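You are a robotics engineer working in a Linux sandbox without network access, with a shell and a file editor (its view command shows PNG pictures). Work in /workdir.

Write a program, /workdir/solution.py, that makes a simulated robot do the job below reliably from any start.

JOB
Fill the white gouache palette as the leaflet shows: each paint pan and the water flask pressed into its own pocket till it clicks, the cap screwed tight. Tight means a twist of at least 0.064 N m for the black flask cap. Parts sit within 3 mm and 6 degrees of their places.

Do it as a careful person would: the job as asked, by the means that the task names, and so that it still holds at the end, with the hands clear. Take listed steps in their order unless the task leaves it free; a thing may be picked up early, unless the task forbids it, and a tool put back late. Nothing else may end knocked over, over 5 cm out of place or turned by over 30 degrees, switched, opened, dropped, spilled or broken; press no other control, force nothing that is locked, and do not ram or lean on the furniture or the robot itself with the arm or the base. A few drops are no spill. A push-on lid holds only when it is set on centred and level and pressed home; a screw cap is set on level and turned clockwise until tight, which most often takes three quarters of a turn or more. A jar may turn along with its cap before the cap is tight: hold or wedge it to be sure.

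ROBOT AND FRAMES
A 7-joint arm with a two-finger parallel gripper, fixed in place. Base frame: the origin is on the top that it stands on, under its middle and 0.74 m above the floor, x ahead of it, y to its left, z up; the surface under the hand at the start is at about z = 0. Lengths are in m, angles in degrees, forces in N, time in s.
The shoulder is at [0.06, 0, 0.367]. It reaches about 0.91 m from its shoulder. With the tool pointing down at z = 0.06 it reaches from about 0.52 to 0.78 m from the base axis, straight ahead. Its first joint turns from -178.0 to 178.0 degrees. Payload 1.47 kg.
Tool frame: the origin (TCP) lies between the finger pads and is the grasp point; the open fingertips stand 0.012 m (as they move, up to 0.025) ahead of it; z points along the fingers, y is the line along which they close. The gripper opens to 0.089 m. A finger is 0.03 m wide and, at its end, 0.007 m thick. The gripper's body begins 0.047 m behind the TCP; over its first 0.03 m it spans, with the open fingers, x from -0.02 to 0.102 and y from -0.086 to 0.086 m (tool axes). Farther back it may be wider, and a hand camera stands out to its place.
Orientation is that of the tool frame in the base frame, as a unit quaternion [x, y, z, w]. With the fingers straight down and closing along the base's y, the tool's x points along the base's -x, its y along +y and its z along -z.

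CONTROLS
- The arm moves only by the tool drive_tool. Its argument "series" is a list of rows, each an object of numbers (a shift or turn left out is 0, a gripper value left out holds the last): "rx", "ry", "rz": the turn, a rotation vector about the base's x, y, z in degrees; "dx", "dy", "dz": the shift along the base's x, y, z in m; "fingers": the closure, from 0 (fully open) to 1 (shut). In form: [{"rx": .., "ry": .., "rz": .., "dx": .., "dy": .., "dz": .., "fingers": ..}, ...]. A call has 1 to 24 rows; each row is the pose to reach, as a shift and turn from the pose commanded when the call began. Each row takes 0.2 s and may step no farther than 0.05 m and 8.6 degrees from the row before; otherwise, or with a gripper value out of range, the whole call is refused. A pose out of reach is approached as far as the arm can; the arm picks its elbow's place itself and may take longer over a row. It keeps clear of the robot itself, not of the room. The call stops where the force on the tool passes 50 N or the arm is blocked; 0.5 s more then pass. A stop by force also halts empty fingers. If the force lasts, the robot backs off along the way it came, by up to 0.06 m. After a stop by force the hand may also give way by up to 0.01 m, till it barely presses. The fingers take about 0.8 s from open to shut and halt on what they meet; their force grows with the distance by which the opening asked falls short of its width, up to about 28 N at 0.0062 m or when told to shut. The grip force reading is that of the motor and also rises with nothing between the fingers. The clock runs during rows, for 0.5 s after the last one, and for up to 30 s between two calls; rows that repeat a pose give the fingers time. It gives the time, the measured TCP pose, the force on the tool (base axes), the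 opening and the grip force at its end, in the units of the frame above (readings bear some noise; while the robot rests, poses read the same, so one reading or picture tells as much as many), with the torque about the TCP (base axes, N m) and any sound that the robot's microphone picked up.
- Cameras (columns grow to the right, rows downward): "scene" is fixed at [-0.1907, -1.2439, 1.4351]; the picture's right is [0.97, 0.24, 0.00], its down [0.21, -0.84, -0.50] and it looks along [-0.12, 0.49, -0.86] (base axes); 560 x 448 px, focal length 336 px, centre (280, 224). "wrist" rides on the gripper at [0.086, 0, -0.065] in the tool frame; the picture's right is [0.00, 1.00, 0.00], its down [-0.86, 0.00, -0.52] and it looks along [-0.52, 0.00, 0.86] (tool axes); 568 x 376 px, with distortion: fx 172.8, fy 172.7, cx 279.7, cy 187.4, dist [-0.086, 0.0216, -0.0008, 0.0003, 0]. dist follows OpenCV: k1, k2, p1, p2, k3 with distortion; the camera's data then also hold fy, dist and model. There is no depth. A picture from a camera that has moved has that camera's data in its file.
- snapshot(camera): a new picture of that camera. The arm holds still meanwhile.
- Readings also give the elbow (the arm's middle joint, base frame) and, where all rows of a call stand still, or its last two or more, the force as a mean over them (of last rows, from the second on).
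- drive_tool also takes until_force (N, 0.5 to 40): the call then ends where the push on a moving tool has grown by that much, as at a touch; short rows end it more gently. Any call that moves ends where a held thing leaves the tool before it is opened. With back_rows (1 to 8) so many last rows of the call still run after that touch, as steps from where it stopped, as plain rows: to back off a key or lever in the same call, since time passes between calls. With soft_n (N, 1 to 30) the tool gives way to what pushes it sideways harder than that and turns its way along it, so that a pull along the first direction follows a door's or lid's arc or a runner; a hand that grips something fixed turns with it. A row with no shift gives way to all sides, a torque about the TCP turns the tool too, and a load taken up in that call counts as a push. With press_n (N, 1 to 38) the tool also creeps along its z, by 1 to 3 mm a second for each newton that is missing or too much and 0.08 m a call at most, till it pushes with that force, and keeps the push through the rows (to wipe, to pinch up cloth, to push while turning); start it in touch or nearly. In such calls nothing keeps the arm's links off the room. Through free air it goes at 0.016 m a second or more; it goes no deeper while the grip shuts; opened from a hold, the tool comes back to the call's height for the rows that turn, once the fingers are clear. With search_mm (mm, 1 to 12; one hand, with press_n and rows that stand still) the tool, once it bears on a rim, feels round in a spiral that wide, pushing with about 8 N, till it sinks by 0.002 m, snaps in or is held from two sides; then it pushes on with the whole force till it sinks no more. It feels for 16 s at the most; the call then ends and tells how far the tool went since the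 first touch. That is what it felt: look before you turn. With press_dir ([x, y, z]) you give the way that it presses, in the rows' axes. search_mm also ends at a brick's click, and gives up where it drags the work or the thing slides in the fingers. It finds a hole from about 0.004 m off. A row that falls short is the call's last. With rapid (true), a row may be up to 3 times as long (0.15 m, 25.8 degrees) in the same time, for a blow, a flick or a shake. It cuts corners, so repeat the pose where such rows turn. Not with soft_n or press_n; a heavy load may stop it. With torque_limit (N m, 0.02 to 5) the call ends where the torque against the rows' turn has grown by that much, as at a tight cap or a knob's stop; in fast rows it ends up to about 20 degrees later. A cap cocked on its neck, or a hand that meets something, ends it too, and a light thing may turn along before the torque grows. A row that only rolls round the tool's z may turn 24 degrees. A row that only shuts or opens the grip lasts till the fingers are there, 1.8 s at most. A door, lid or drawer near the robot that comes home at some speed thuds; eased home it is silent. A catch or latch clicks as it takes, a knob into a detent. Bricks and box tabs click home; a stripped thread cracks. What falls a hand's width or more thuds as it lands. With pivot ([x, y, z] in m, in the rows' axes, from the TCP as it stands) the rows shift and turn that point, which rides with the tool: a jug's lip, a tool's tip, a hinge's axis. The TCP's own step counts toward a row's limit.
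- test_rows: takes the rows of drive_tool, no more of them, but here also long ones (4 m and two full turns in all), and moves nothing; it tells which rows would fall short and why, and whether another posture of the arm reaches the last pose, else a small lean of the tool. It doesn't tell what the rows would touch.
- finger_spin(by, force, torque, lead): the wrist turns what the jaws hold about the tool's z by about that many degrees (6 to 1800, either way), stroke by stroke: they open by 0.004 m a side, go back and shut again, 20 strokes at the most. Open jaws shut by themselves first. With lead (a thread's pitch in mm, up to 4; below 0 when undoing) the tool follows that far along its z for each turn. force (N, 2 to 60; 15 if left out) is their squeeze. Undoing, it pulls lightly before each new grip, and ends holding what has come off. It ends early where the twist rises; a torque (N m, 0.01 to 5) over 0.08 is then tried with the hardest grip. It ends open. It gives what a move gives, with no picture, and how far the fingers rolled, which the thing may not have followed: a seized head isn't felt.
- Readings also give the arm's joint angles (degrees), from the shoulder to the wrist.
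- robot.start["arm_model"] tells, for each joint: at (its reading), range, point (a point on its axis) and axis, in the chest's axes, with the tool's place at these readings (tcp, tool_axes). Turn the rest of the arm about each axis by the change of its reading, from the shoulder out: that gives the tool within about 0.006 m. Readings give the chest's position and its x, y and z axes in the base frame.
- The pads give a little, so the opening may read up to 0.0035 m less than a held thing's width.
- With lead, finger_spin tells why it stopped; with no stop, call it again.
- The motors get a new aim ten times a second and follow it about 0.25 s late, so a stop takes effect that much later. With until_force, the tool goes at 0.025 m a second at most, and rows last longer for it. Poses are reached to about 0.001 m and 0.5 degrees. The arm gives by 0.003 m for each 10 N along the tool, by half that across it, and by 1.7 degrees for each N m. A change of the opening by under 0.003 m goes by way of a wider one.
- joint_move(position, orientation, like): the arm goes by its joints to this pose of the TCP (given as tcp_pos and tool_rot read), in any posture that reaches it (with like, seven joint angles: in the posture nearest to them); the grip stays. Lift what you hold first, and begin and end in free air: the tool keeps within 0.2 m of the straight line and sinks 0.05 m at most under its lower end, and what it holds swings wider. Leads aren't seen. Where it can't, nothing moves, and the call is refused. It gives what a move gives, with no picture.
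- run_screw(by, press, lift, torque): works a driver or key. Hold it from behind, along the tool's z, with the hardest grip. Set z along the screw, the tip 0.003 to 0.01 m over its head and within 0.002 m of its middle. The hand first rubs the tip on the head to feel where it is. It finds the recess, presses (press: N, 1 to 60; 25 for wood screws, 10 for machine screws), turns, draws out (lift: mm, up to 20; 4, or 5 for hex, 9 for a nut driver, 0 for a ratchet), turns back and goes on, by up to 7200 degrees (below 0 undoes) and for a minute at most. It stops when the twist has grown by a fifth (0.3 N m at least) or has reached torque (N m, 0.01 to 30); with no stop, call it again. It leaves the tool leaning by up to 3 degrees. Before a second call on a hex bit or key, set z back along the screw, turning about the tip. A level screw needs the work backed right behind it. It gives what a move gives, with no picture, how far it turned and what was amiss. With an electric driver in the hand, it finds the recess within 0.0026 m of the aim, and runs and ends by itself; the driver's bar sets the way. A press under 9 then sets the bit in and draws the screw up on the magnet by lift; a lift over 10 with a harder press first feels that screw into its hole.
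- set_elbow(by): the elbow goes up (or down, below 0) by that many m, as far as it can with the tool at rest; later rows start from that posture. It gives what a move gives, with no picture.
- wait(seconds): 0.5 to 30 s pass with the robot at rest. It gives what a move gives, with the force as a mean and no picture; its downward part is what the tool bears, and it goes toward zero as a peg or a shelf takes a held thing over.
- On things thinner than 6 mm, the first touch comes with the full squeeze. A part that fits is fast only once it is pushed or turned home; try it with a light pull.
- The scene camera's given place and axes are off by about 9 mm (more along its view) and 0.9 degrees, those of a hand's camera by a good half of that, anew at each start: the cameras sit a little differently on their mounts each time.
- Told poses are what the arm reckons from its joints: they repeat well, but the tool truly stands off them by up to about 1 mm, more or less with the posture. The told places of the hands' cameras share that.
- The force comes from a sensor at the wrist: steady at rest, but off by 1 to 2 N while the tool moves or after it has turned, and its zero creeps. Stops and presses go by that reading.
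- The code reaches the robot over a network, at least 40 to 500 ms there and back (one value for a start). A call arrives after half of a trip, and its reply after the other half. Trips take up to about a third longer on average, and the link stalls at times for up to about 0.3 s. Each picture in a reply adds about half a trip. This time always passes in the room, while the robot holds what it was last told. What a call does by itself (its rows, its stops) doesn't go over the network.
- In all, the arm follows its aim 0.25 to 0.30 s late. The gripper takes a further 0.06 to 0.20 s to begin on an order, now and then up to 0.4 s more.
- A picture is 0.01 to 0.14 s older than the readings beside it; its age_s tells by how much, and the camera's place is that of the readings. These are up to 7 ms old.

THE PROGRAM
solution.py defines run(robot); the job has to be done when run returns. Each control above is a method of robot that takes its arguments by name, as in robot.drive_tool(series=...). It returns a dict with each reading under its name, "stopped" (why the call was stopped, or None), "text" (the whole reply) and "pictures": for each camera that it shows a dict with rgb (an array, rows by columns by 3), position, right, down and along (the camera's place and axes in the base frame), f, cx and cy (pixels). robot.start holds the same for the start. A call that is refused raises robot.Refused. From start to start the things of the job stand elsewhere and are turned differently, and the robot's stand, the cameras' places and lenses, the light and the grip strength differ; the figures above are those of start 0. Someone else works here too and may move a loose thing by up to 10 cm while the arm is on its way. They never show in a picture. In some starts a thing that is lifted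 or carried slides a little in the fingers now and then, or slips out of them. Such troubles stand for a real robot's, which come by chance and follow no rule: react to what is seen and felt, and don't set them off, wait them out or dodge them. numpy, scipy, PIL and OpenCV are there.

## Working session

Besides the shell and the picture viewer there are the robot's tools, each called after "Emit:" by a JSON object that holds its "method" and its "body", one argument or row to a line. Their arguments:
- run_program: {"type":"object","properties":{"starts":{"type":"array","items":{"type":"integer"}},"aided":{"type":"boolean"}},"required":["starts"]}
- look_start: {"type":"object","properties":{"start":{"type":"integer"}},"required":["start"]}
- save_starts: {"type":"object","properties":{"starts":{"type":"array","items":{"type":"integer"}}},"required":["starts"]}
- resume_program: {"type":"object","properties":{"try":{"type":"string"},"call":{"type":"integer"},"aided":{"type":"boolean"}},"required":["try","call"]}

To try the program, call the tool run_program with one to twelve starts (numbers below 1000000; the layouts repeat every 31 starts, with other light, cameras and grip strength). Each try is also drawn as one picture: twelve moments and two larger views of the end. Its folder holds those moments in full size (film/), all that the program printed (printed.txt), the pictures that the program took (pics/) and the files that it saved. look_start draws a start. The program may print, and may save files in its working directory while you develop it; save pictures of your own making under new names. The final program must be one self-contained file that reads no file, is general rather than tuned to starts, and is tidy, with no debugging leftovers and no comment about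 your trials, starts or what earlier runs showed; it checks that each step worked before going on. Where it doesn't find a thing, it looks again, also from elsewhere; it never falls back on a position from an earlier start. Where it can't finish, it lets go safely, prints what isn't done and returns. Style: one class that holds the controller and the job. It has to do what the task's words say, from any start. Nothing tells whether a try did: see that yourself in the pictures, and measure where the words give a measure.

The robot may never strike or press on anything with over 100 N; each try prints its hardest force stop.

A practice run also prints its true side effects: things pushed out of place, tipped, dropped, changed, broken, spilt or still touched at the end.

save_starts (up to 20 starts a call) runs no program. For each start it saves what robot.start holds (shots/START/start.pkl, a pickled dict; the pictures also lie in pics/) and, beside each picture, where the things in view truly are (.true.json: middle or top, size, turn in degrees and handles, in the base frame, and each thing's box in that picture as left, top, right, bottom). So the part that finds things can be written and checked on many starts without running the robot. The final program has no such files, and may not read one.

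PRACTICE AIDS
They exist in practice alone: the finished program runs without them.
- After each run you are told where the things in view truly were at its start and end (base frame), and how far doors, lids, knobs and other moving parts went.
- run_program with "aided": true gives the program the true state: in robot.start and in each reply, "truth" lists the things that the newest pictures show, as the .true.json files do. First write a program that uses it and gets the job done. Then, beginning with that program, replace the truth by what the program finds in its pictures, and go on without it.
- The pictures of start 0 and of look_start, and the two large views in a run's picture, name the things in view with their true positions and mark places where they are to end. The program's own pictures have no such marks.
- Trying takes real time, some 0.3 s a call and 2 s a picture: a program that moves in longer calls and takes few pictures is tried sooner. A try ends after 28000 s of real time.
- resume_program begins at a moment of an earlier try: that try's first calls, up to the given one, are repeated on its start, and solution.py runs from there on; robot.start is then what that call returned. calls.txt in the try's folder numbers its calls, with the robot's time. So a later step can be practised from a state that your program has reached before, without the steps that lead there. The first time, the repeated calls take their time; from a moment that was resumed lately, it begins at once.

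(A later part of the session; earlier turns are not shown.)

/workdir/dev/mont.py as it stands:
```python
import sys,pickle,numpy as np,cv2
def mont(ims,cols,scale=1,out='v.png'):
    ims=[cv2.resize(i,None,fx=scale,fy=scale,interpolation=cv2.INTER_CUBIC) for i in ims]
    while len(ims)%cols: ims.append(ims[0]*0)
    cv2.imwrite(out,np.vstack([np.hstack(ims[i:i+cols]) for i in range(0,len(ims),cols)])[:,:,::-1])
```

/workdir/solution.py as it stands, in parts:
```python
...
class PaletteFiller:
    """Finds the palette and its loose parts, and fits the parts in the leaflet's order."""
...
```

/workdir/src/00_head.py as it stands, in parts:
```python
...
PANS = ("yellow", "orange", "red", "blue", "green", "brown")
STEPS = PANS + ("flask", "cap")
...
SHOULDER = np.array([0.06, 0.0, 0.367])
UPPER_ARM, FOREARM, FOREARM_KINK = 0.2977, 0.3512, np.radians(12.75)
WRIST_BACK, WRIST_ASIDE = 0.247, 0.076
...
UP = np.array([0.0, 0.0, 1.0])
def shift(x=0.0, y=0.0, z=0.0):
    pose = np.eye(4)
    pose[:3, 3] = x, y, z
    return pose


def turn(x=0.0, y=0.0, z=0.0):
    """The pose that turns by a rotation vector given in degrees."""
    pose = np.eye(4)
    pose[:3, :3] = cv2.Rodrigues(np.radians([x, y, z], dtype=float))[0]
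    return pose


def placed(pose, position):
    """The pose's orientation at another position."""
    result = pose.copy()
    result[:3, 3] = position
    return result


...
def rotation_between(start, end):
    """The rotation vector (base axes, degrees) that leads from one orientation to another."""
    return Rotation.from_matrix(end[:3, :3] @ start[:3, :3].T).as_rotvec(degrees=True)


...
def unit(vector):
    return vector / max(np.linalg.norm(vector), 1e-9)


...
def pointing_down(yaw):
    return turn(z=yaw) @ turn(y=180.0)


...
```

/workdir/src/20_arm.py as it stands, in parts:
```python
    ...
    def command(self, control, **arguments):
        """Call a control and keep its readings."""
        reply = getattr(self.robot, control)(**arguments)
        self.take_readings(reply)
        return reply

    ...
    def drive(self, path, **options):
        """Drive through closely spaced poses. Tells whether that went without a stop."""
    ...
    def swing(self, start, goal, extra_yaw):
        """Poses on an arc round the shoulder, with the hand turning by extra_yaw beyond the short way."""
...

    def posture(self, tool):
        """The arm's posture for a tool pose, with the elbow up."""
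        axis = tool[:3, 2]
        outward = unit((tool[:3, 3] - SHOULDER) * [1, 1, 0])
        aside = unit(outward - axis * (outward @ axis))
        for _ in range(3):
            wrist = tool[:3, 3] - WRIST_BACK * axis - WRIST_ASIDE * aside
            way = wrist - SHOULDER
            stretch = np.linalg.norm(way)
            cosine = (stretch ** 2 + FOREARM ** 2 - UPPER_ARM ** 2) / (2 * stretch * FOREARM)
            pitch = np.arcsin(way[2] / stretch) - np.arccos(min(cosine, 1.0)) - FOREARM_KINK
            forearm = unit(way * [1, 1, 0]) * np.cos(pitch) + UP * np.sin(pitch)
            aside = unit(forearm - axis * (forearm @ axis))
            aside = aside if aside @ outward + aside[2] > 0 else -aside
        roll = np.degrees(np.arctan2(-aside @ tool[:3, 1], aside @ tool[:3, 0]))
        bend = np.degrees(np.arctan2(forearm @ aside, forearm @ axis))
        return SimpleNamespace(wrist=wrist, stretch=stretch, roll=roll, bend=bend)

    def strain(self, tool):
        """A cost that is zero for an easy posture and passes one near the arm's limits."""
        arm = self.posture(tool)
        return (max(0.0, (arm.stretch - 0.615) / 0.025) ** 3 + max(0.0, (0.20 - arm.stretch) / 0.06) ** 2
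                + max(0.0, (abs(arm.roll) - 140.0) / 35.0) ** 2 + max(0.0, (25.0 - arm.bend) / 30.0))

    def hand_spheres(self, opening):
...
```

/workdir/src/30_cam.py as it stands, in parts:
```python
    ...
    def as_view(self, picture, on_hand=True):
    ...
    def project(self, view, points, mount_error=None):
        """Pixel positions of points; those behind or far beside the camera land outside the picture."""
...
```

```bash
cd /workdir && python - <<'E'
import pickle,numpy as np
for s in (12,1,16,23):
    d=pickle.load(open(f'runs/010_start{s}/shots.pkl','rb'))
    print(s)
    for x in d['shots']:
        print('  ',x['tag'],x['tool'][:3,3].round(3),np.round(x['j']))
E
cat runs/010_start12/*.txt | grep -v "test_rows\|drive_tool\|snapshot" | head -30; ls runs/010_start12
```

```text
12
   palette [0.371 0.229 0.345] [  31.  -17.    5.  131.    2.   66. -145.]
   palette [0.353 0.302 0.135] [  33.   12.   12.  139.   -5.   30. -116.]
   palette [0.248 0.22  0.135] [ 37. -10.  14. 166.   5.  24. -44.]
   palette [0.306 0.163 0.136] [ 18.  -9.  17. 164.   7.  24.  28.]
   palette [0.372 0.32  0.135] [ 29.  16.  17. 133.  -9.  32. 128.]
   survey [0.283 0.325 0.205] [ 32.  -3.  24. 142.   2.  41. 130.]
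   survey [0.208 0.495 0.206] [ 46.  20.  29. 116. -13.  48. 142.]
   survey [0.27  0.509 0.205] [ 44.  26.  26. 107. -14.  50. 137.]
   survey [0.359 0.292 0.206] [ 23.   1.  22. 138.  -1.  41. 105.]
   survey [0.359 0.023 0.205] [  5. -22.  -1. 161.  -0.  41.  65.]
   survey [ 0.304 -0.02   0.205] [ -3. -36.  -2. 170.  -2.  46.  72.]
   flask [ 0.396 -0.017  0.105] [ -2.   6.  -1. 156.   1.  19.  71.]
   flask [ 0.375 -0.04   0.105] [  2.   3.  -8. 160.   1.  17. 127.]
   green [0.467 0.07  0.086] [ 13.  19.  -3. 141.   2.  20. 144.]
   green [0.454 0.136 0.086] [  6.  20.  12. 139. -11.  22.  88.]
   orange [0.449 0.151 0.082] [  8.  21.  12. 139. -12.  21.  90.]
   orange [0.455 0.214 0.081] [ 29.  24.  -0. 133.   0.  22. 148.]
   cap [0.286 0.209 0.087] [ 39.   6.   4. 162.  -3.  12. 150.]
   cap [0.288 0.208 0.087] [126.  30. -71. 156.  67.  31. 175.]
1
   palette [0.282 0.315 0.346] [  53.  -17.    2.  131.    1.   66. -126.]
   palette [0.271 0.39  0.135] [  54.   15.    7.  134.   -4.   31. -116.]
   palette [0.192 0.284 0.135] [ 59.  -5.   6. 161.   1.  24. -40.]
   palette [0.21  0.229 0.135] [ 50. -12.   8. 169.   4.  24.  39.]
   palette [0.285 0.412 0.135] [ 54.  19.   7. 128.  -4.  33. 124.]
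   survey [0.229 0.251 0.205] [ 50. -21.   6. 160.   4.  41. 113.]
   survey [0.075 0.26  0.206] [ 72. -33.  18. 167.  13.  45. 122.]
   survey [0.    0.377 0.205] [ 68.  -6.  31. 145.   5.  40. 140.]
   survey [0.143 0.358 0.205] [ 58.  -8.  19. 148.   4.  40. 118.]
   survey [0.412 0.359 0.206] [ 43.  15.   2. 119.  -1.  46.  91.]
   survey [0.487 0.242 0.205] [ 32.  13.  -3. 122.   1.  45.  74.]
   flask [0.51  0.302 0.105] [ 35.  33.  -1. 112.   1.  36.  78.]
   flask [0.489 0.322 0.105] [ 26.  32.  11. 113. -10.  35.  29.]
   green [0.55  0.376 0.079] [ 30.  48.  10.  89. -11.  44.  29.]
   green [0.519 0.479 0.075] [ 39.  58.  10.  72. -11.  51.  36.]
   cap [0.299 0.456 0.084] [ 50.  32.  12. 118. -12.  30.  56.]
   cap [0.269 0.447 0.082] [ 41.  32.  23. 122. -25.  30.   8.]
   red [0.255 0.438 0.077] [ 42.  31.  23. 125. -26.  28.   9.]
   red [0.248 0.408 0.077] [ 27.  31.  35. 130. -38.  28. -43.]
   brown [0.163 0.423 0.086] [ 36.  28.  37. 134. -37.  29. -32.]
   brown [0.133 0.415 0.086] [ 27.  32.  48. 136. -49.  31. -81.]
   yellow [0.142 0.386 0.087] [ 22.  28.  49. 141. -49.  28. -81.]
   yellow [0.176 0.304 0.086] [   1.   20.   57.  154.  -51.   22. -104.]
   blue [0.196 0.284 0.085] [  -4.   19.   58.  156.  -51.   20. -109.]
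   blue [0.193 0.286 0.085] [ -15.   29.   67.  154.  -65.   30. -174.]
16
   palette [0.411 0.136 0.345] [  83.  -32.  -52.  131.  -26.   72. -121.]
   palette [0.438 0.331 0.135] [  86.   34.  -47.  119.   37.   43. -149.]
   palette [0.333 0.251 0.135] [124.  25. -77. 147.  45.  36. -80.]
   palette [0.338 0.192 0.136] [129.  41. -88. 151.  63.  48. -10.]
   palette [0.456 0.35  0.134] [101.  62. -73. 110.  67.  66.  76.]
   survey [0.393 0.207 0.206] [122.  52. -97. 138.  59.  67.  64.]
   survey [0.255 0.181 0.206] [ 174.   45. -127.  164.   43.   56.  115.]
   survey [0.245 0.35  0.205] [156.  32. -95. 140.  42.  52. 106.]
   survey [0.293 0.37  0.205] [137.  31. -83. 131.  40.  53. 103.]
   survey [0.564 0.369 0.205] [ 74.  52. -56.  83.  45.  69.  87.]
   survey [0.663 0.206 0.205] [ 55.  55. -57.  79.  46.  70.  70.]
   cap [0.665 0.25  0.086] [ 53.  67. -49.  73.  52.  62.  73.]
   cap [0.695 0.239 0.083] [ 43.  68. -41.  64.  43.  62.  17.]
   green [0.691 0.169 0.077] [ 42.  64. -42.  74.  45.  58.   8.]
   green [0.69  0.259 0.077] [ 43.  68. -38.  62.  40.  62.   5.]
   yellow [0.533 0.383 0.087] [ 70.  54. -39.  90.  42.  50.  15.]
   yellow [0.505 0.383 0.086] [ 67.  47. -30.  98.  32.  44. -39.]
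   flask [0.405 0.101 0.105] [ 66.  13. -46. 150.  26.  22. -63.]
   flask [0.392 0.128 0.105] [  57.   10.  -33.  152.   15.   20. -110.]
   orange [0.52  0.057 0.077] [  37.   30.  -27.  128.   30.   28. -135.]
   orange [ 0.47  -0.031  0.078] [  24.   23.  -25.  140.   27.   21. -160.]
   red [0.264 0.259 0.086] [  73.   10.  -19.  157.   12.   14. -106.]
   red [0.247 0.196 0.087] [  65.    2.  -18.  168.    4.   10. -137.]
   blue [0.12  0.33  0.077] [  87.   12.   -6.  156.    6.   12. -119.]
   blue [0.08  0.32  0.078] [   2.   44.   71.  152.  -77.   43. -176.]
   brown [0.05  0.412 0.086] [  18.   55.   70.  134.  -74.   53. -175.]
   brown [0.05  0.462 0.086] [ 30.  50.  61. 125. -65.  48. -91.]
23
   palette [ 0.504 -0.042  0.344] [-48.  -7.  41. 119.   5.  66. 141.]
   palette [0.403 0.116 0.136] [-38.   5.  55. 151.  -9.  26. 130.]
   palette [0.42  0.17  0.134] [-41.  21.  63. 142. -35.  33.  65.]
   palette [0.51  0.021 0.135] [-62.  37.  65. 130. -50.  45.  -7.]
   palette [ 0.44  -0.013  0.135] [-86.  44.  81. 142. -62.  50. -78.]
   survey [0.412 0.118 0.205] [-81.  37. 100. 144. -47.  55. -66.]
   survey [0.513 0.256 0.204] [-30.  41.  69. 112. -45.  60. -61.]
   survey [0.601 0.216 0.205] [-24.  47.  60.  95. -44.  65. -57.]
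   survey [0.612 0.079 0.205] [-43.  44.  63. 103. -44.  62. -69.]
   survey [ 0.42  -0.111  0.204] [-116.   33.  100.  143.  -43.   52.  -90.]
   survey [ 0.307 -0.053  0.205] [-143.   52.  126.  166.  -48.   61.  -81.]
   cap [0.388 0.008 0.087] [-64.  19.  56. 154. -48.  22. -69.]
   cap [ 0.33  -0.027  0.086] [ -90.   13.   71.  165.  -51.   16. -105.]
   orange [0.299 0.008 0.118] [-114.   61.   93.  168.  -80.   63.  -82.]
   orange [0.298 0.006 0.117] [-114.   70.   92.  168.  -84.   71. -171.]
   flask [0.397 0.137 0.085] [-64.  67.  78. 143. -85.  65. -89.]
   flask [0.454 0.181 0.084] [-50.  70.  76. 129. -82.  67. -60.]
   red [0.611 0.25  0.086] [-24.  78.  72.  88. -77.  73. -74.]
   red [0.621 0.189 0.086] [-30.  74.  69.  92. -73.  69. -19.]
   brown [0.605 0.236 0.087] [-26.  74.  70.  92. -74.  70. -15.]
   brown [0.641 0.246 0.085] [ -21.   80.   73.   80.  -77.   75. -109.]
   blue [0.641 0.327 0.087] [  -6.   83.   73.   67.  -77.   78. -107.]
   blue [0.574 0.232 0.086] [ -31.   76.   74.  100.  -79.   72. -100.]
   yellow [0.732 0.14  0.081] [-18.  83.  69.  58. -72.  76. -69.]
   yellow [0.702 0.131 0.08 ] [-24.  76.  63.  72. -67.  70.  40.]
   green [ 0.42  -0.134  0.084] [-96.  47.  68. 140. -72.  45.  88.]
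   green [ 0.413 -0.167  0.084] [-93.  39.  61. 140. -63.  38. 154.]
[3] palette match 0.91 [0.33  0.235] [-0. -1.]
[6] palette match 0.79
[10] palette match 0.77
[15] palette match 0.9
[18] palette match 0.75
[18] palette fit [-1.71 -0.4  -0.53 -0.15 -0.35 -1.25  0.01 -0.    0.51  0.34] 709 0.99
[18] palette fit [ 0.02 -0.    0.   -0.14 -0.37 -1.29  0.01 -0.02  0.51  0.34] 708 0.99
palette err [-0.0004 -0.0003] -0.02 mount [-0.0004 -0.0013  0.    ]
FAIL blue there is no clear way for the arm
FAIL yellow there is no clear way for the arm
FAIL brown there is no clear way for the arm
FAIL red there is no clear way for the arm
cpu 8.914417767 n 8
calls.txt
film
film.png
pics
printed.txt
shots.pkl
solution.py
```

```bash
cd /workdir && python - <<'E'
import pickle,numpy as np,pprint
d=pickle.load(open('shots/12/start.pkl','rb'))
print(d.keys())
pprint.pprint(d['arm_model'])
print(d['text'])
E
```

```text
dict_keys(['stopped', 'text', 't', 'tcp_pos', 'tool_rot', 'force', 'wrist_torque', 'gripper_width', 'grip_force', 'joint angles', 'elbow', 'chest position', 'chest axes', 'pictures', 'arm_model'])
{'at': [33.71, 3.25, 7.28, 112.48, -0.46, 64.31, -138.82],
 'axis': [[0.0, 0.0, 1.0],
          [-0.555, 0.8319, 0.0],
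          [0.0471, 0.0314, 0.9984],
          [-0.6557, 0.755, 0.0072],
          [0.6783, 0.5932, -0.4337],
          [-0.6583, 0.7527, 0.0],
          [-0.0001, -0.0001, -1.0]],
 'point': [[0.06, 0.0, 0.0],
           [0.06, 0.0, 0.0],
           [0.0738, 0.0092, 0.2926],
           [0.1134, 0.0436, 0.2896],
           [0.3714, 0.2684, 0.2109],
           [0.3714, 0.2684, 0.2109],
           [0.4286, 0.3184, 0.1139]],
 'range': [[-175.0, 175.0],
           [-116.0, 118.0],
           [-175.0, 175.0],
           [-3.0, 181.0],
           [-175.0, 175.0],
           [-95.0, 178.0],
           [-175.0, 175.0]],
 'slides': [False, False, False, False, False, False, False],
 'tcp': [0.4285, 0.3184, -0.0359],
 'tool_axes': [[-1.0, 0.0001, 0.0001],
               [0.0001, 1.0, -0.0001],
               [-0.0001, -0.0001, -1.0]]}
t: 0.0
tcp_pos: [0.4284, 0.3185, 0.3311]
tool_rot: [0.0, 1.0, 0.0, 0.0]
force: [0.0, 0.0, 0.0]
wrist_torque: [0.0, 0.0, 0.0]
gripper_width: 0.0887
grip_force: 0.1
joint angles: [33.7, 3.2, 7.3, 112.5, -0.5, 64.3, -138.8]
elbow: [0.1128, 0.0439, 0.6569]
chest position: [0.0001, 0.0002, 0.3671]
chest axes: [[1.0, 0.0, 0.0], [0.0, 1.0, 0.0], [0.0, 0.0, 1.0]]
```

View /workdir/runs/010_start18/film.png

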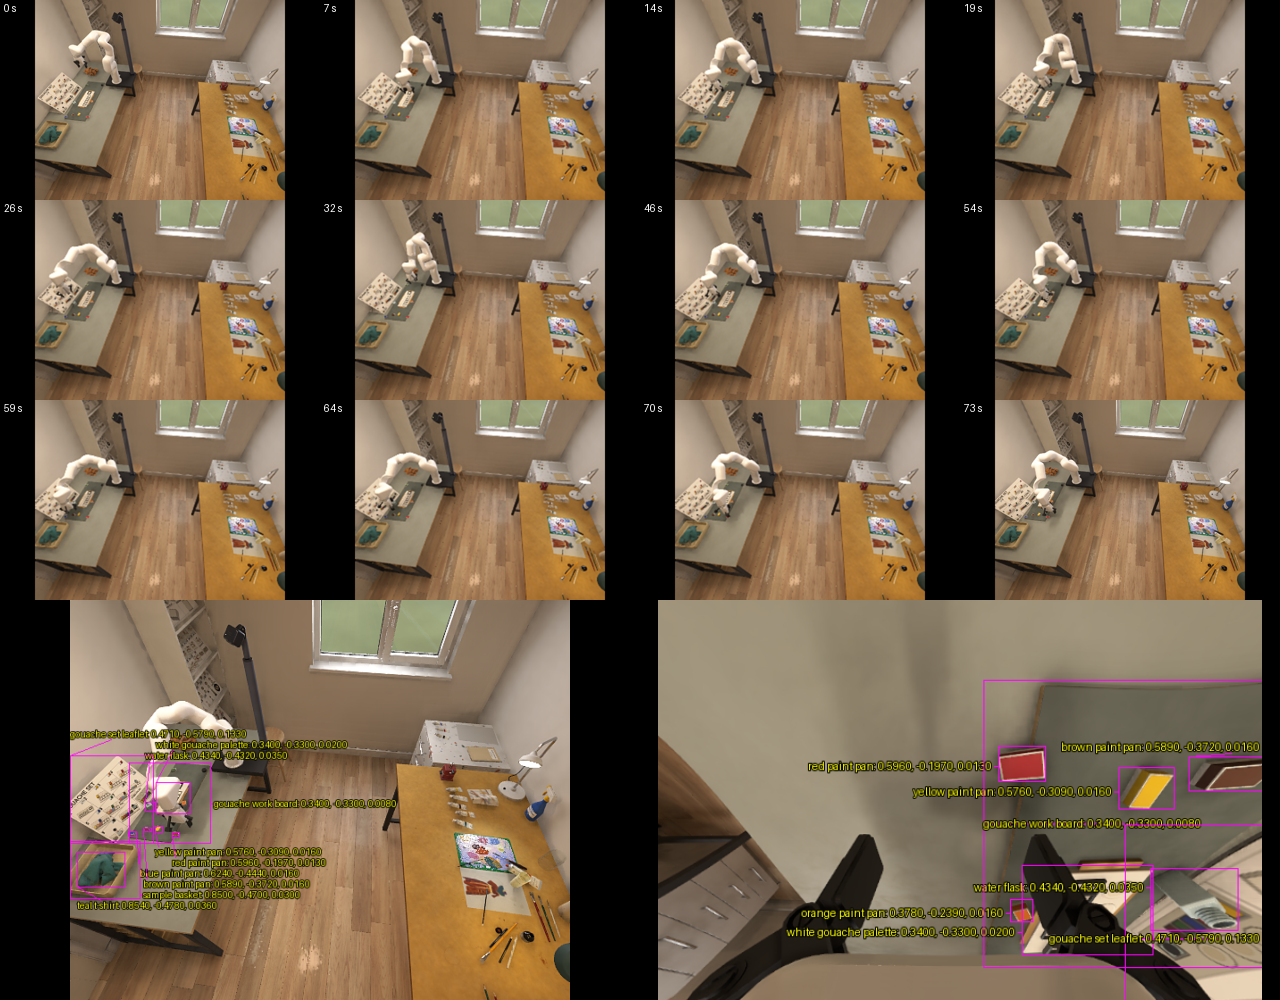

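```bash
cd /workdir && python - <<'E'
import pickle,numpy as np,glob
for f in sorted(glob.glob('runs/010_start*/shots.pkl')):
    d=pickle.load(open(f,'rb')); last={}
    for i,x in enumerate(d['shots']):
        for t in x['truth'] or []:
            c=np.array(t['centre'])
            if t['name'] in last and np.linalg.norm(c-last[t['name']][1])>0.0015:
                print(f,t['name'],'between shot',last[t['name']][0],i,x['tag'],last[t['name']][1],c,t.get('yaw'),'tool',x['tool'][:3,3].round(3))
            last[t['name']]=(i,c)
E
```

```text
runs/010_start15/shots.pkl orange paint pan between shot 21 22 orange [ 0.707 -0.287  0.016] [ 0.739 -0.238  0.016] 28.0 tool [ 0.675 -0.286  0.086]
runs/010_start18/shots.pkl gouache set leaflet between shot 14 15 flask [ 0.37  -0.583  0.133] [ 0.471 -0.579  0.133] 173.0 tool [ 0.363 -0.413  0.105]
runs/010_start9/shots.pkl gouache set leaflet between shot 25 26 brown [0.679 0.144 0.133] [0.679 0.146 0.133] -45.0 tool [0.457 0.239 0.086]
```

```bash
cd /workdir && python - <<'E'
import re
p='src/20_arm.py'; s=open(p).read()
old=s[s.index("    def posture(self, tool):"):s.index("    def strain(self, tool):")]
new='''    def posture(self, tool):
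        """The arm's posture for a tool pose, with the elbow up."""
        axis = tool[:3, 2]
        outward = unit((tool[:3, 3] - SHOULDER) * [1, 1, 0])
        aside = unit(outward - axis * (outward @ axis))
        for _ in range(3):
            way = tool[:3, 3] - WRIST_BACK * axis - WRIST_ASIDE * aside - SHOULDER
            stretch = np.linalg.norm(way)
            rise, ahead = np.arcsin(way[2] / stretch), unit(way * [1, 1, 0])
            upper, lower = (np.arccos(np.clip((stretch ** 2 + a ** 2 - b ** 2) / (2 * stretch * a), -1.0, 1.0))
                            for a, b in ((UPPER_ARM, FOREARM), (FOREARM, UPPER_ARM)))
            pitch = rise - lower - FOREARM_KINK
            forearm = ahead * np.cos(pitch) + UP * np.sin(pitch)
            aside = unit(forearm - axis * (forearm @ axis))
            aside = aside if aside @ outward + aside[2] > 0 else -aside
        hinge, elbow_hinge = np.cross(aside, axis), np.cross(UP, ahead)
        shoulder = np.pi / 2 - rise - upper - UPPER_ARM_KINK
        joints = np.degrees([np.arctan2(way[1], way[0]), shoulder, 0.0, np.pi / 2 - pitch - shoulder,
                             np.arctan2(np.cross(elbow_hinge, hinge) @ forearm, elbow_hinge @ hinge),
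                             np.arctan2(forearm @ aside, forearm @ axis),
                             np.arctan2(-aside @ tool[:3, 1], aside @ tool[:3, 0])])
        return SimpleNamespace(stretch=stretch, bend=joints[5], roll=joints[6], joints=joints)

'''
s=s.replace(old,new); open(p,'w').write(s)
p='src/00_head.py'; s=open(p).read()
s=s.replace("UPPER_ARM, FOREARM, FOREARM_KINK = 0.2977, 0.3512, np.radians(12.75)","UPPER_ARM, UPPER_ARM_KINK = 0.2977, np.radians(10.16)\nFOREARM, FOREARM_KINK = 0.3512, np.radians(12.75)")
open(p,'w').write(s)
E
cat > dev/e6.py <<'E'

def run(robot):
    j=PaletteFiller(robot)
    def jm(tool,tag):
        t0=j.reply['t']; like=j.posture(tool).joints
        try:
            r=j.command('joint_move',position=tool[:3,3].tolist(),orientation=Rotation.from_matrix(tool[:3,:3]).as_quat().tolist(),like=like.tolist())
            print(tag,'dt',round(r['t']-t0,1),'like',like.round(),'got',np.round(r['joint angles']),'err',(j.tool[:3,3]-tool[:3,3]).round(4),rotation_between(j.tool,tool).round(2),r['stopped'])
            return r
        except robot.Refused as e: print(tag,'REFUSED',e)
    print(j.reply['joint angles'])
    r=jm(j.tool.copy(),'same'); print(r['text'])
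    for p,yaw,lean in (((0.30,0.2,0.2),0,(0,0)),((0.30,0.2,0.2),100,(0,0)),((0.30,0.2,0.2),300,(0,0)),((0.6,-0.1,0.3),200,(0,0)),((0.5,0.0,0.3),200,(30,0)),((0.5,0.0,0.3),200,(0,30)),((0.5,0.0,0.3),200,(0,-50)),((0.5,0.0,0.3),100,(-50,0)),((0.27,0.0,0.2),100,(0,0)),((0.22,0.0,0.2),180,(0,30))):
        jm(placed(turn(*lean)@pointing_down(yaw),p),str((p,yaw,lean)))
    jm(placed(pointing_down(180),(0.3,0.2,0.2)),'back')
    for yaw in (240,300,180,60,180):
        j.drive(j.swing(j.tool,placed(pointing_down(yaw),(0.3,0.2,0.2)),0)); print(yaw,j.posture(j.tool).joints.round(),j.reply['joint angles'])
    print(robot.test_rows(series=[dict(dx=0.7)])['text'])
    print(robot.test_rows(series=[dict(rz=100),dict(rz=200),dict(rz=300)])['text'])
E
cat src/*.py dev/e6.py > solution.py
```

```text
(no output)
```

Emit:
{"method": "run_program", "body": {
  "starts": [16]
}}

```text
start 16: the program ran to its end; ended at 63 s after 19 calls; force stops 0; side effects: none; picture: runs/011_start16/film.png
truly, at the start (base frame, m): yellow paint pan middle [0.566, 0.384, 0.016], turned -21.0 degrees; orange paint pan middle [0.456, 0.058, 0.007], turned -51.0 degrees; green paint pan middle [0.762, 0.151, 0.007], turned -176.0 degrees; water flask middle [0.375, 0.156, 0.035], turned 43.0 degrees; black flask cap middle [0.726, 0.232, 0.014], turned 60.0 degrees; white gouache palette middle [0.41, 0.28, 0.02], turned 0.0 degrees; gouache work board middle [0.41, 0.28, 0.008], turned 0.0 degrees
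truly, at the end (base frame, m): yellow paint pan middle [0.566, 0.384, 0.016], turned -21.0 degrees; orange paint pan middle [0.456, 0.058, 0.007], turned -51.0 degrees; red paint pan middle [0.174, 0.249, 0.016], turned 29.0 degrees; blue paint pan middle [0.064, 0.259, 0.007], turned 166.0 degrees; green paint pan middle [0.762, 0.151, 0.007], turned -176.0 degrees; water flask middle [0.375, 0.156, 0.035], turned 43.0 degrees; black flask cap middle [0.726, 0.232, 0.014], turned 60.0 degrees; white gouache palette middle [0.41, 0.28, 0.02], turned 0.0 degrees; gouache work board middle [0.41, 0.28, 0.008], turned 0.0 degrees; gouache set leaflet middle [0.499, 0.543, 0.133], turned -2.0 degrees
0.0001 -0.0004] [0.23 0.23 0.  ] None
((0.3, 0.2, 0.2), 100, (0, 0)) dt 5.9 like [ 40. -18.   0. 159.   0.  40. 120.] got [ 37. -18.   3. 159.   1.  40. 119.] err [-0.0004  0.0002  0.0001] [ 0.   0.  -0.3] None
((0.3, 0.2, 0.2), 300, (0, 0)) dt 4.8 like [ 40. -18.   0. 159.  -0.  40. -80.] got [ 40. -18.  -0. 159.   0.  39. -80.] err [-0.0002  0.0002 -0.0003] [-0.  -0.  -0.1] None
((0.6, -0.1, 0.3), 200, (0, 0)) dt 2.8 like [-10.  16.   0. 101.  -0.  63. -30.] got [-11.  16.   0. 101.   0.  63. -31.] err [0.     0.0009 0.0001] [-0.15  0.21 -0.15] None
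((0.5, 0.0, 0.3), 200, (30, 0)) dt 2.3 like [-14.   1.   0. 123.  32.  67. -49.] got [-16.   1.   2. 123.  32.  67. -49.] err [ 0.0006 -0.0003  0.0002] [-0.08  0.31  0.16] None
((0.5, 0.0, 0.3), 200, (0, 30)) dt 1.5 like [  0.  21.   0.  93.  -0.  96. -20.] got [ -1.  21.   0.  93.   0.  96. -20.] err [ 0.     -0.0006 -0.0002] [-0.   -0.03  0.45] None
((0.5, 0.0, 0.3), 200, (0, -50)) dt 3.2 like [  0. -16.   0. 167.   0. -21. -20.] got [ -0. -16.   0. 167.  -0. -21. -20.] err [0.0003 0.0002 0.0003] [ 0.08  0.11 -0.05] None
((0.5, 0.0, 0.3), 100, (-50, 0)) dt 4.4 like [ 22.   9.   0. 119. -46.  80. 123.] got [ 17.   9.   5. 119. -47.  81. 123.] err [-0.0004  0.0006 -0.0001] [ 0.14 -0.14 -0.15] None
((0.27, 0.0, 0.2), 100, (0, 0)) dt 2.1 like [ -0. -47.   0. 177.   0.  51.  80.] got [ -1. -48.   1. 177.   1.  51.  80.] err [-0.0002 -0.0001 -0.0001] [ 0.24  0.1  -0.23] None
((0.22, 0.0, 0.2), 180, (0, 30)) dt 2.4 like [ -0. -23.   0. 162.   0.  72.   0.] got [  0. -24.  -0. 162.  -0.  71.   0.] err [-0.0008  0.0005 -0.0002] [ 0.11  0.09 -0.03] None
back dt 1.7 like [ 40. -18.   0. 159.   0.  40.  40.] got [ 38. -18.   2. 158.   1.  40.  39.] err [-0.0005  0.0003 -0.0001] [ 0.34 -0.23 -0.11] None
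240 [ 40. -18.   0. 159.   1.  39. -21.] [46.6, -18.3, -7.4, 158.8, -3.3, 39.2, -18.0]
300 [ 40. -18.   0. 159.   0.  40. -81.] [55.0, -19.0, -16.3, 158.5, -7.7, 40.2, -74.7]
180 [ 40. -18.   0. 158.   0.  39.  40.] [36.9, -17.8, 3.0, 158.5, 1.8, 39.5, 38.7]
60 [ 40. -18.   0. 158.   1.  40. 159.] [19.3, -19.2, 21.6, 158.2, 11.3, 40.4, 151.1]
180 [ 40. -18.   0. 159.   1.  40.  39.] [38.7, -18.2, 1.1, 158.7, 1.0, 39.5, 38.9]
would fall short: row 1 (row 1: the arm is stretched; short by 0.248 m and 0.0 degrees; no clear posture reaches the last pose from here)
would fall short: row 3 (row 3: joint 2, 7 at its end (1 is at the shoulder); short by 0.002 m and 26.0 degrees; another posture of the arm reaches the last pose)
```

```bash
cd /workdir && cat > dev/lib.py <<'E'
import pickle,glob,sys,numpy as np,cv2
src=''.join(open(f).read() for f in sorted(glob.glob('/workdir/src/*.py')))
exec(compile(src,'src','exec'))
sys.path.insert(0,'/workdir/dev')
from mont import mont
NAMES={n:n+' paint pan' for n in PANS}; NAMES.update(flask='water flask',cap='black flask cap')
def load(f,cls=None):
    d=pickle.load(open(f,'rb'))
    j=object.__new__(cls or PaletteFiller)
    j.mount=d['mount']; j.mount_error=d['err']; j.palette=d['palette']; j.clutter=[]; j.parts={}; j.seated=[]; j.held=None; j.reply=dict(t=0); j.leaflet=j.palette@shift(y=0.15)
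    vs=[]; truth={}
    for x in d['shots']:
        j.tool=x['tool']; v=j.as_view(x['pic']); v.tag=x['tag']
        for t in x['truth'] or []: truth[t['name']]=t
        v.truth=dict(truth); vs.append(v)
    j.views=[v for v in vs if v.tag in('palette','survey')]
    return j,vs,truth
def crop(j,v,c,r=40):
    p=j.project(v,np.array(c)); 
    return cv2.getRectSubPix(v.rgb,(2*r,2*r),tuple(map(float,np.round(p)+0.5))).clip(0,255).astype(np.uint8)
E
python - <<'E'
exec(open('dev/lib.py').read())
ims=[]
for s in (1,2,9,10,13,15,16,18,23):
    j,vs,T=load(f'runs/010_start{s}/shots.pkl')
    for n in STEPS:
        w=[v for v in vs if v.tag==n]
        for k in range(2):
            ims.append(crop(j,w[k],w[k].truth[NAMES[n]]['centre'],45) if k<len(w) else np.zeros((90,90,3),np.uint8))
mont(ims,16,1.25)
E
```

```text
(no output)
```

View /workdir/v.png

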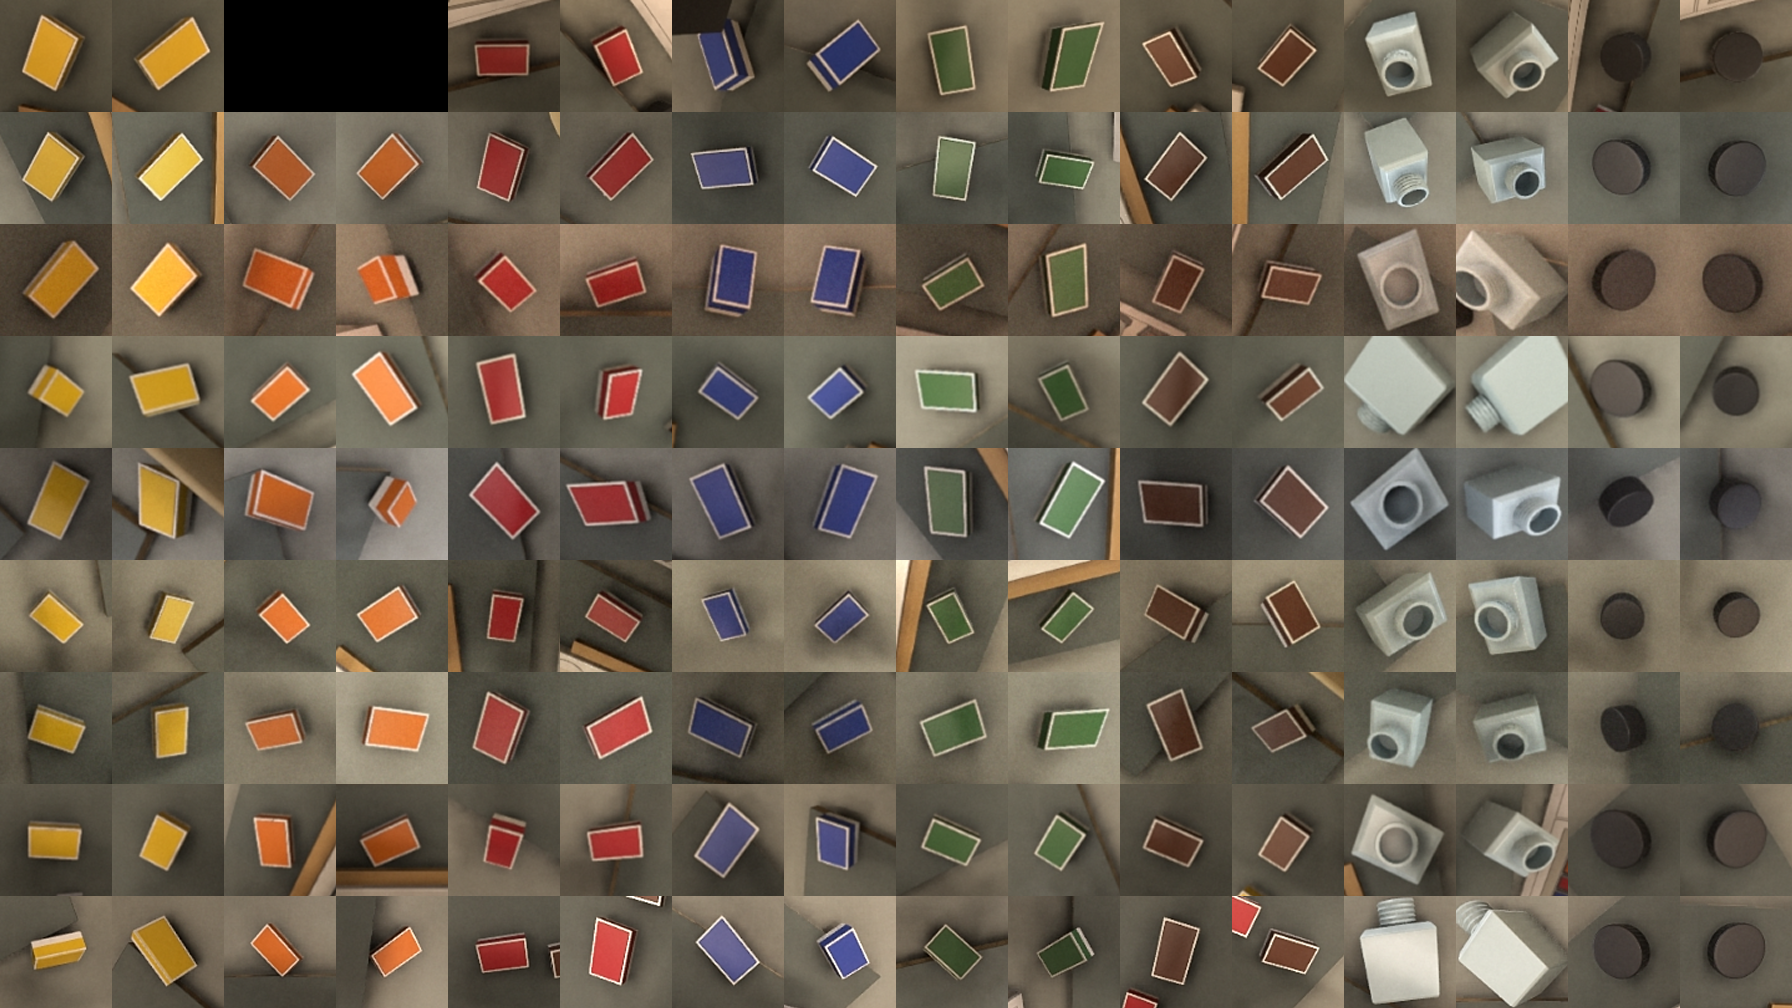

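```bash
cd /workdir && python - <<'E'
exec(open('dev/lib.py').read())
ims=[]
for f,n in (('010_start10','flask'),('010_start23','flask'),('009_start14','flask'),('010_start2','flask'),('010_start13','flask'),('009_start14','orange'),('010_start9','orange'),('010_start1','blue'),('010_start13','cap'),('010_start16','cap')):
    j,vs,T=load(f'runs/{f}/shots.pkl')
    w=[v for v in vs if v.tag==n]
    print(f,n,T[NAMES[n]])
    for k in range(2):
        r=60 if n=='flask' else 36
        im=crop(j,w[k],w[k].truth[NAMES[n]]['centre'],r) if k<len(w) else np.zeros((90,90,3),np.uint8)
        ims.append(cv2.resize(im,(360,360),interpolation=cv2.INTER_CUBIC))
mont(ims,5,1)
E
```

```text
010_start10 flask {'name': 'water flask', 'centre': [0.268, -0.309, 0.015], 'size': [0.04, 0.03, 0.052], 'yaw': 116.0, 'tilt': 90, 'foot_top_z': [0.0, 0.03]}
010_start23 flask {'name': 'water flask', 'centre': [0.326, 0.156, 0.015], 'size': [0.04, 0.03, 0.052], 'yaw': -98.0, 'tilt': 90, 'foot_top_z': [0.0, 0.03]}
009_start14 flask {'name': 'water flask', 'centre': [0.511, 0.164, 0.02], 'size': [0.04, 0.03, 0.052], 'yaw': -80.0, 'tilt': 90, 'foot_top_z': [0.0, 0.04]}
010_start2 flask {'name': 'water flask', 'centre': [0.661, -0.377, 0.031], 'size': [0.04, 0.03, 0.052], 'yaw': 111.0, 'tilt': 23, 'foot_top_z': [0.0, 0.063]}
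010_start13 flask {'name': 'water flask', 'centre': [0.639, -0.155, 0.035], 'size': [0.04, 0.03, 0.052], 'yaw': -129.0, 'tilt': 0, 'foot_top_z': [0.009, 0.061]}
009_start14 orange {'name': 'orange paint pan', 'centre': [0.534, 0.473, 0.01], 'size': [0.02, 0.032, 0.014], 'yaw': 121.0, 'tilt': 90, 'foot_top_z': [0.0, 0.02]}
010_start9 orange {'name': 'orange paint pan', 'centre': [0.761, -0.11, 0.014], 'size': [0.02, 0.032, 0.014], 'yaw': -37.0, 'tilt': 29, 'foot_top_z': [-0.001, 0.029]}
010_start1 blue {'name': 'blue paint pan', 'centre': [0.16, 0.201, 0.015], 'size': [0.02, 0.032, 0.014], 'yaw': -32.0, 'tilt': 31, 'foot_top_z': [-0.001, 0.031]}
010_start13 cap {'name': 'black flask cap', 'centre': [0.708, -0.253, 0.013], 'size': [0.03, 0.03, 0.015], 'yaw': 164.0, 'tilt': 24, 'foot_top_z': [-0.002, 0.028]}
010_start16 cap {'name': 'black flask cap', 'centre': [0.726, 0.232, 0.014], 'size': [0.03, 0.03, 0.015], 'yaw': 60.0, 'tilt': 33, 'foot_top_z': [-0.003, 0.032]}
```

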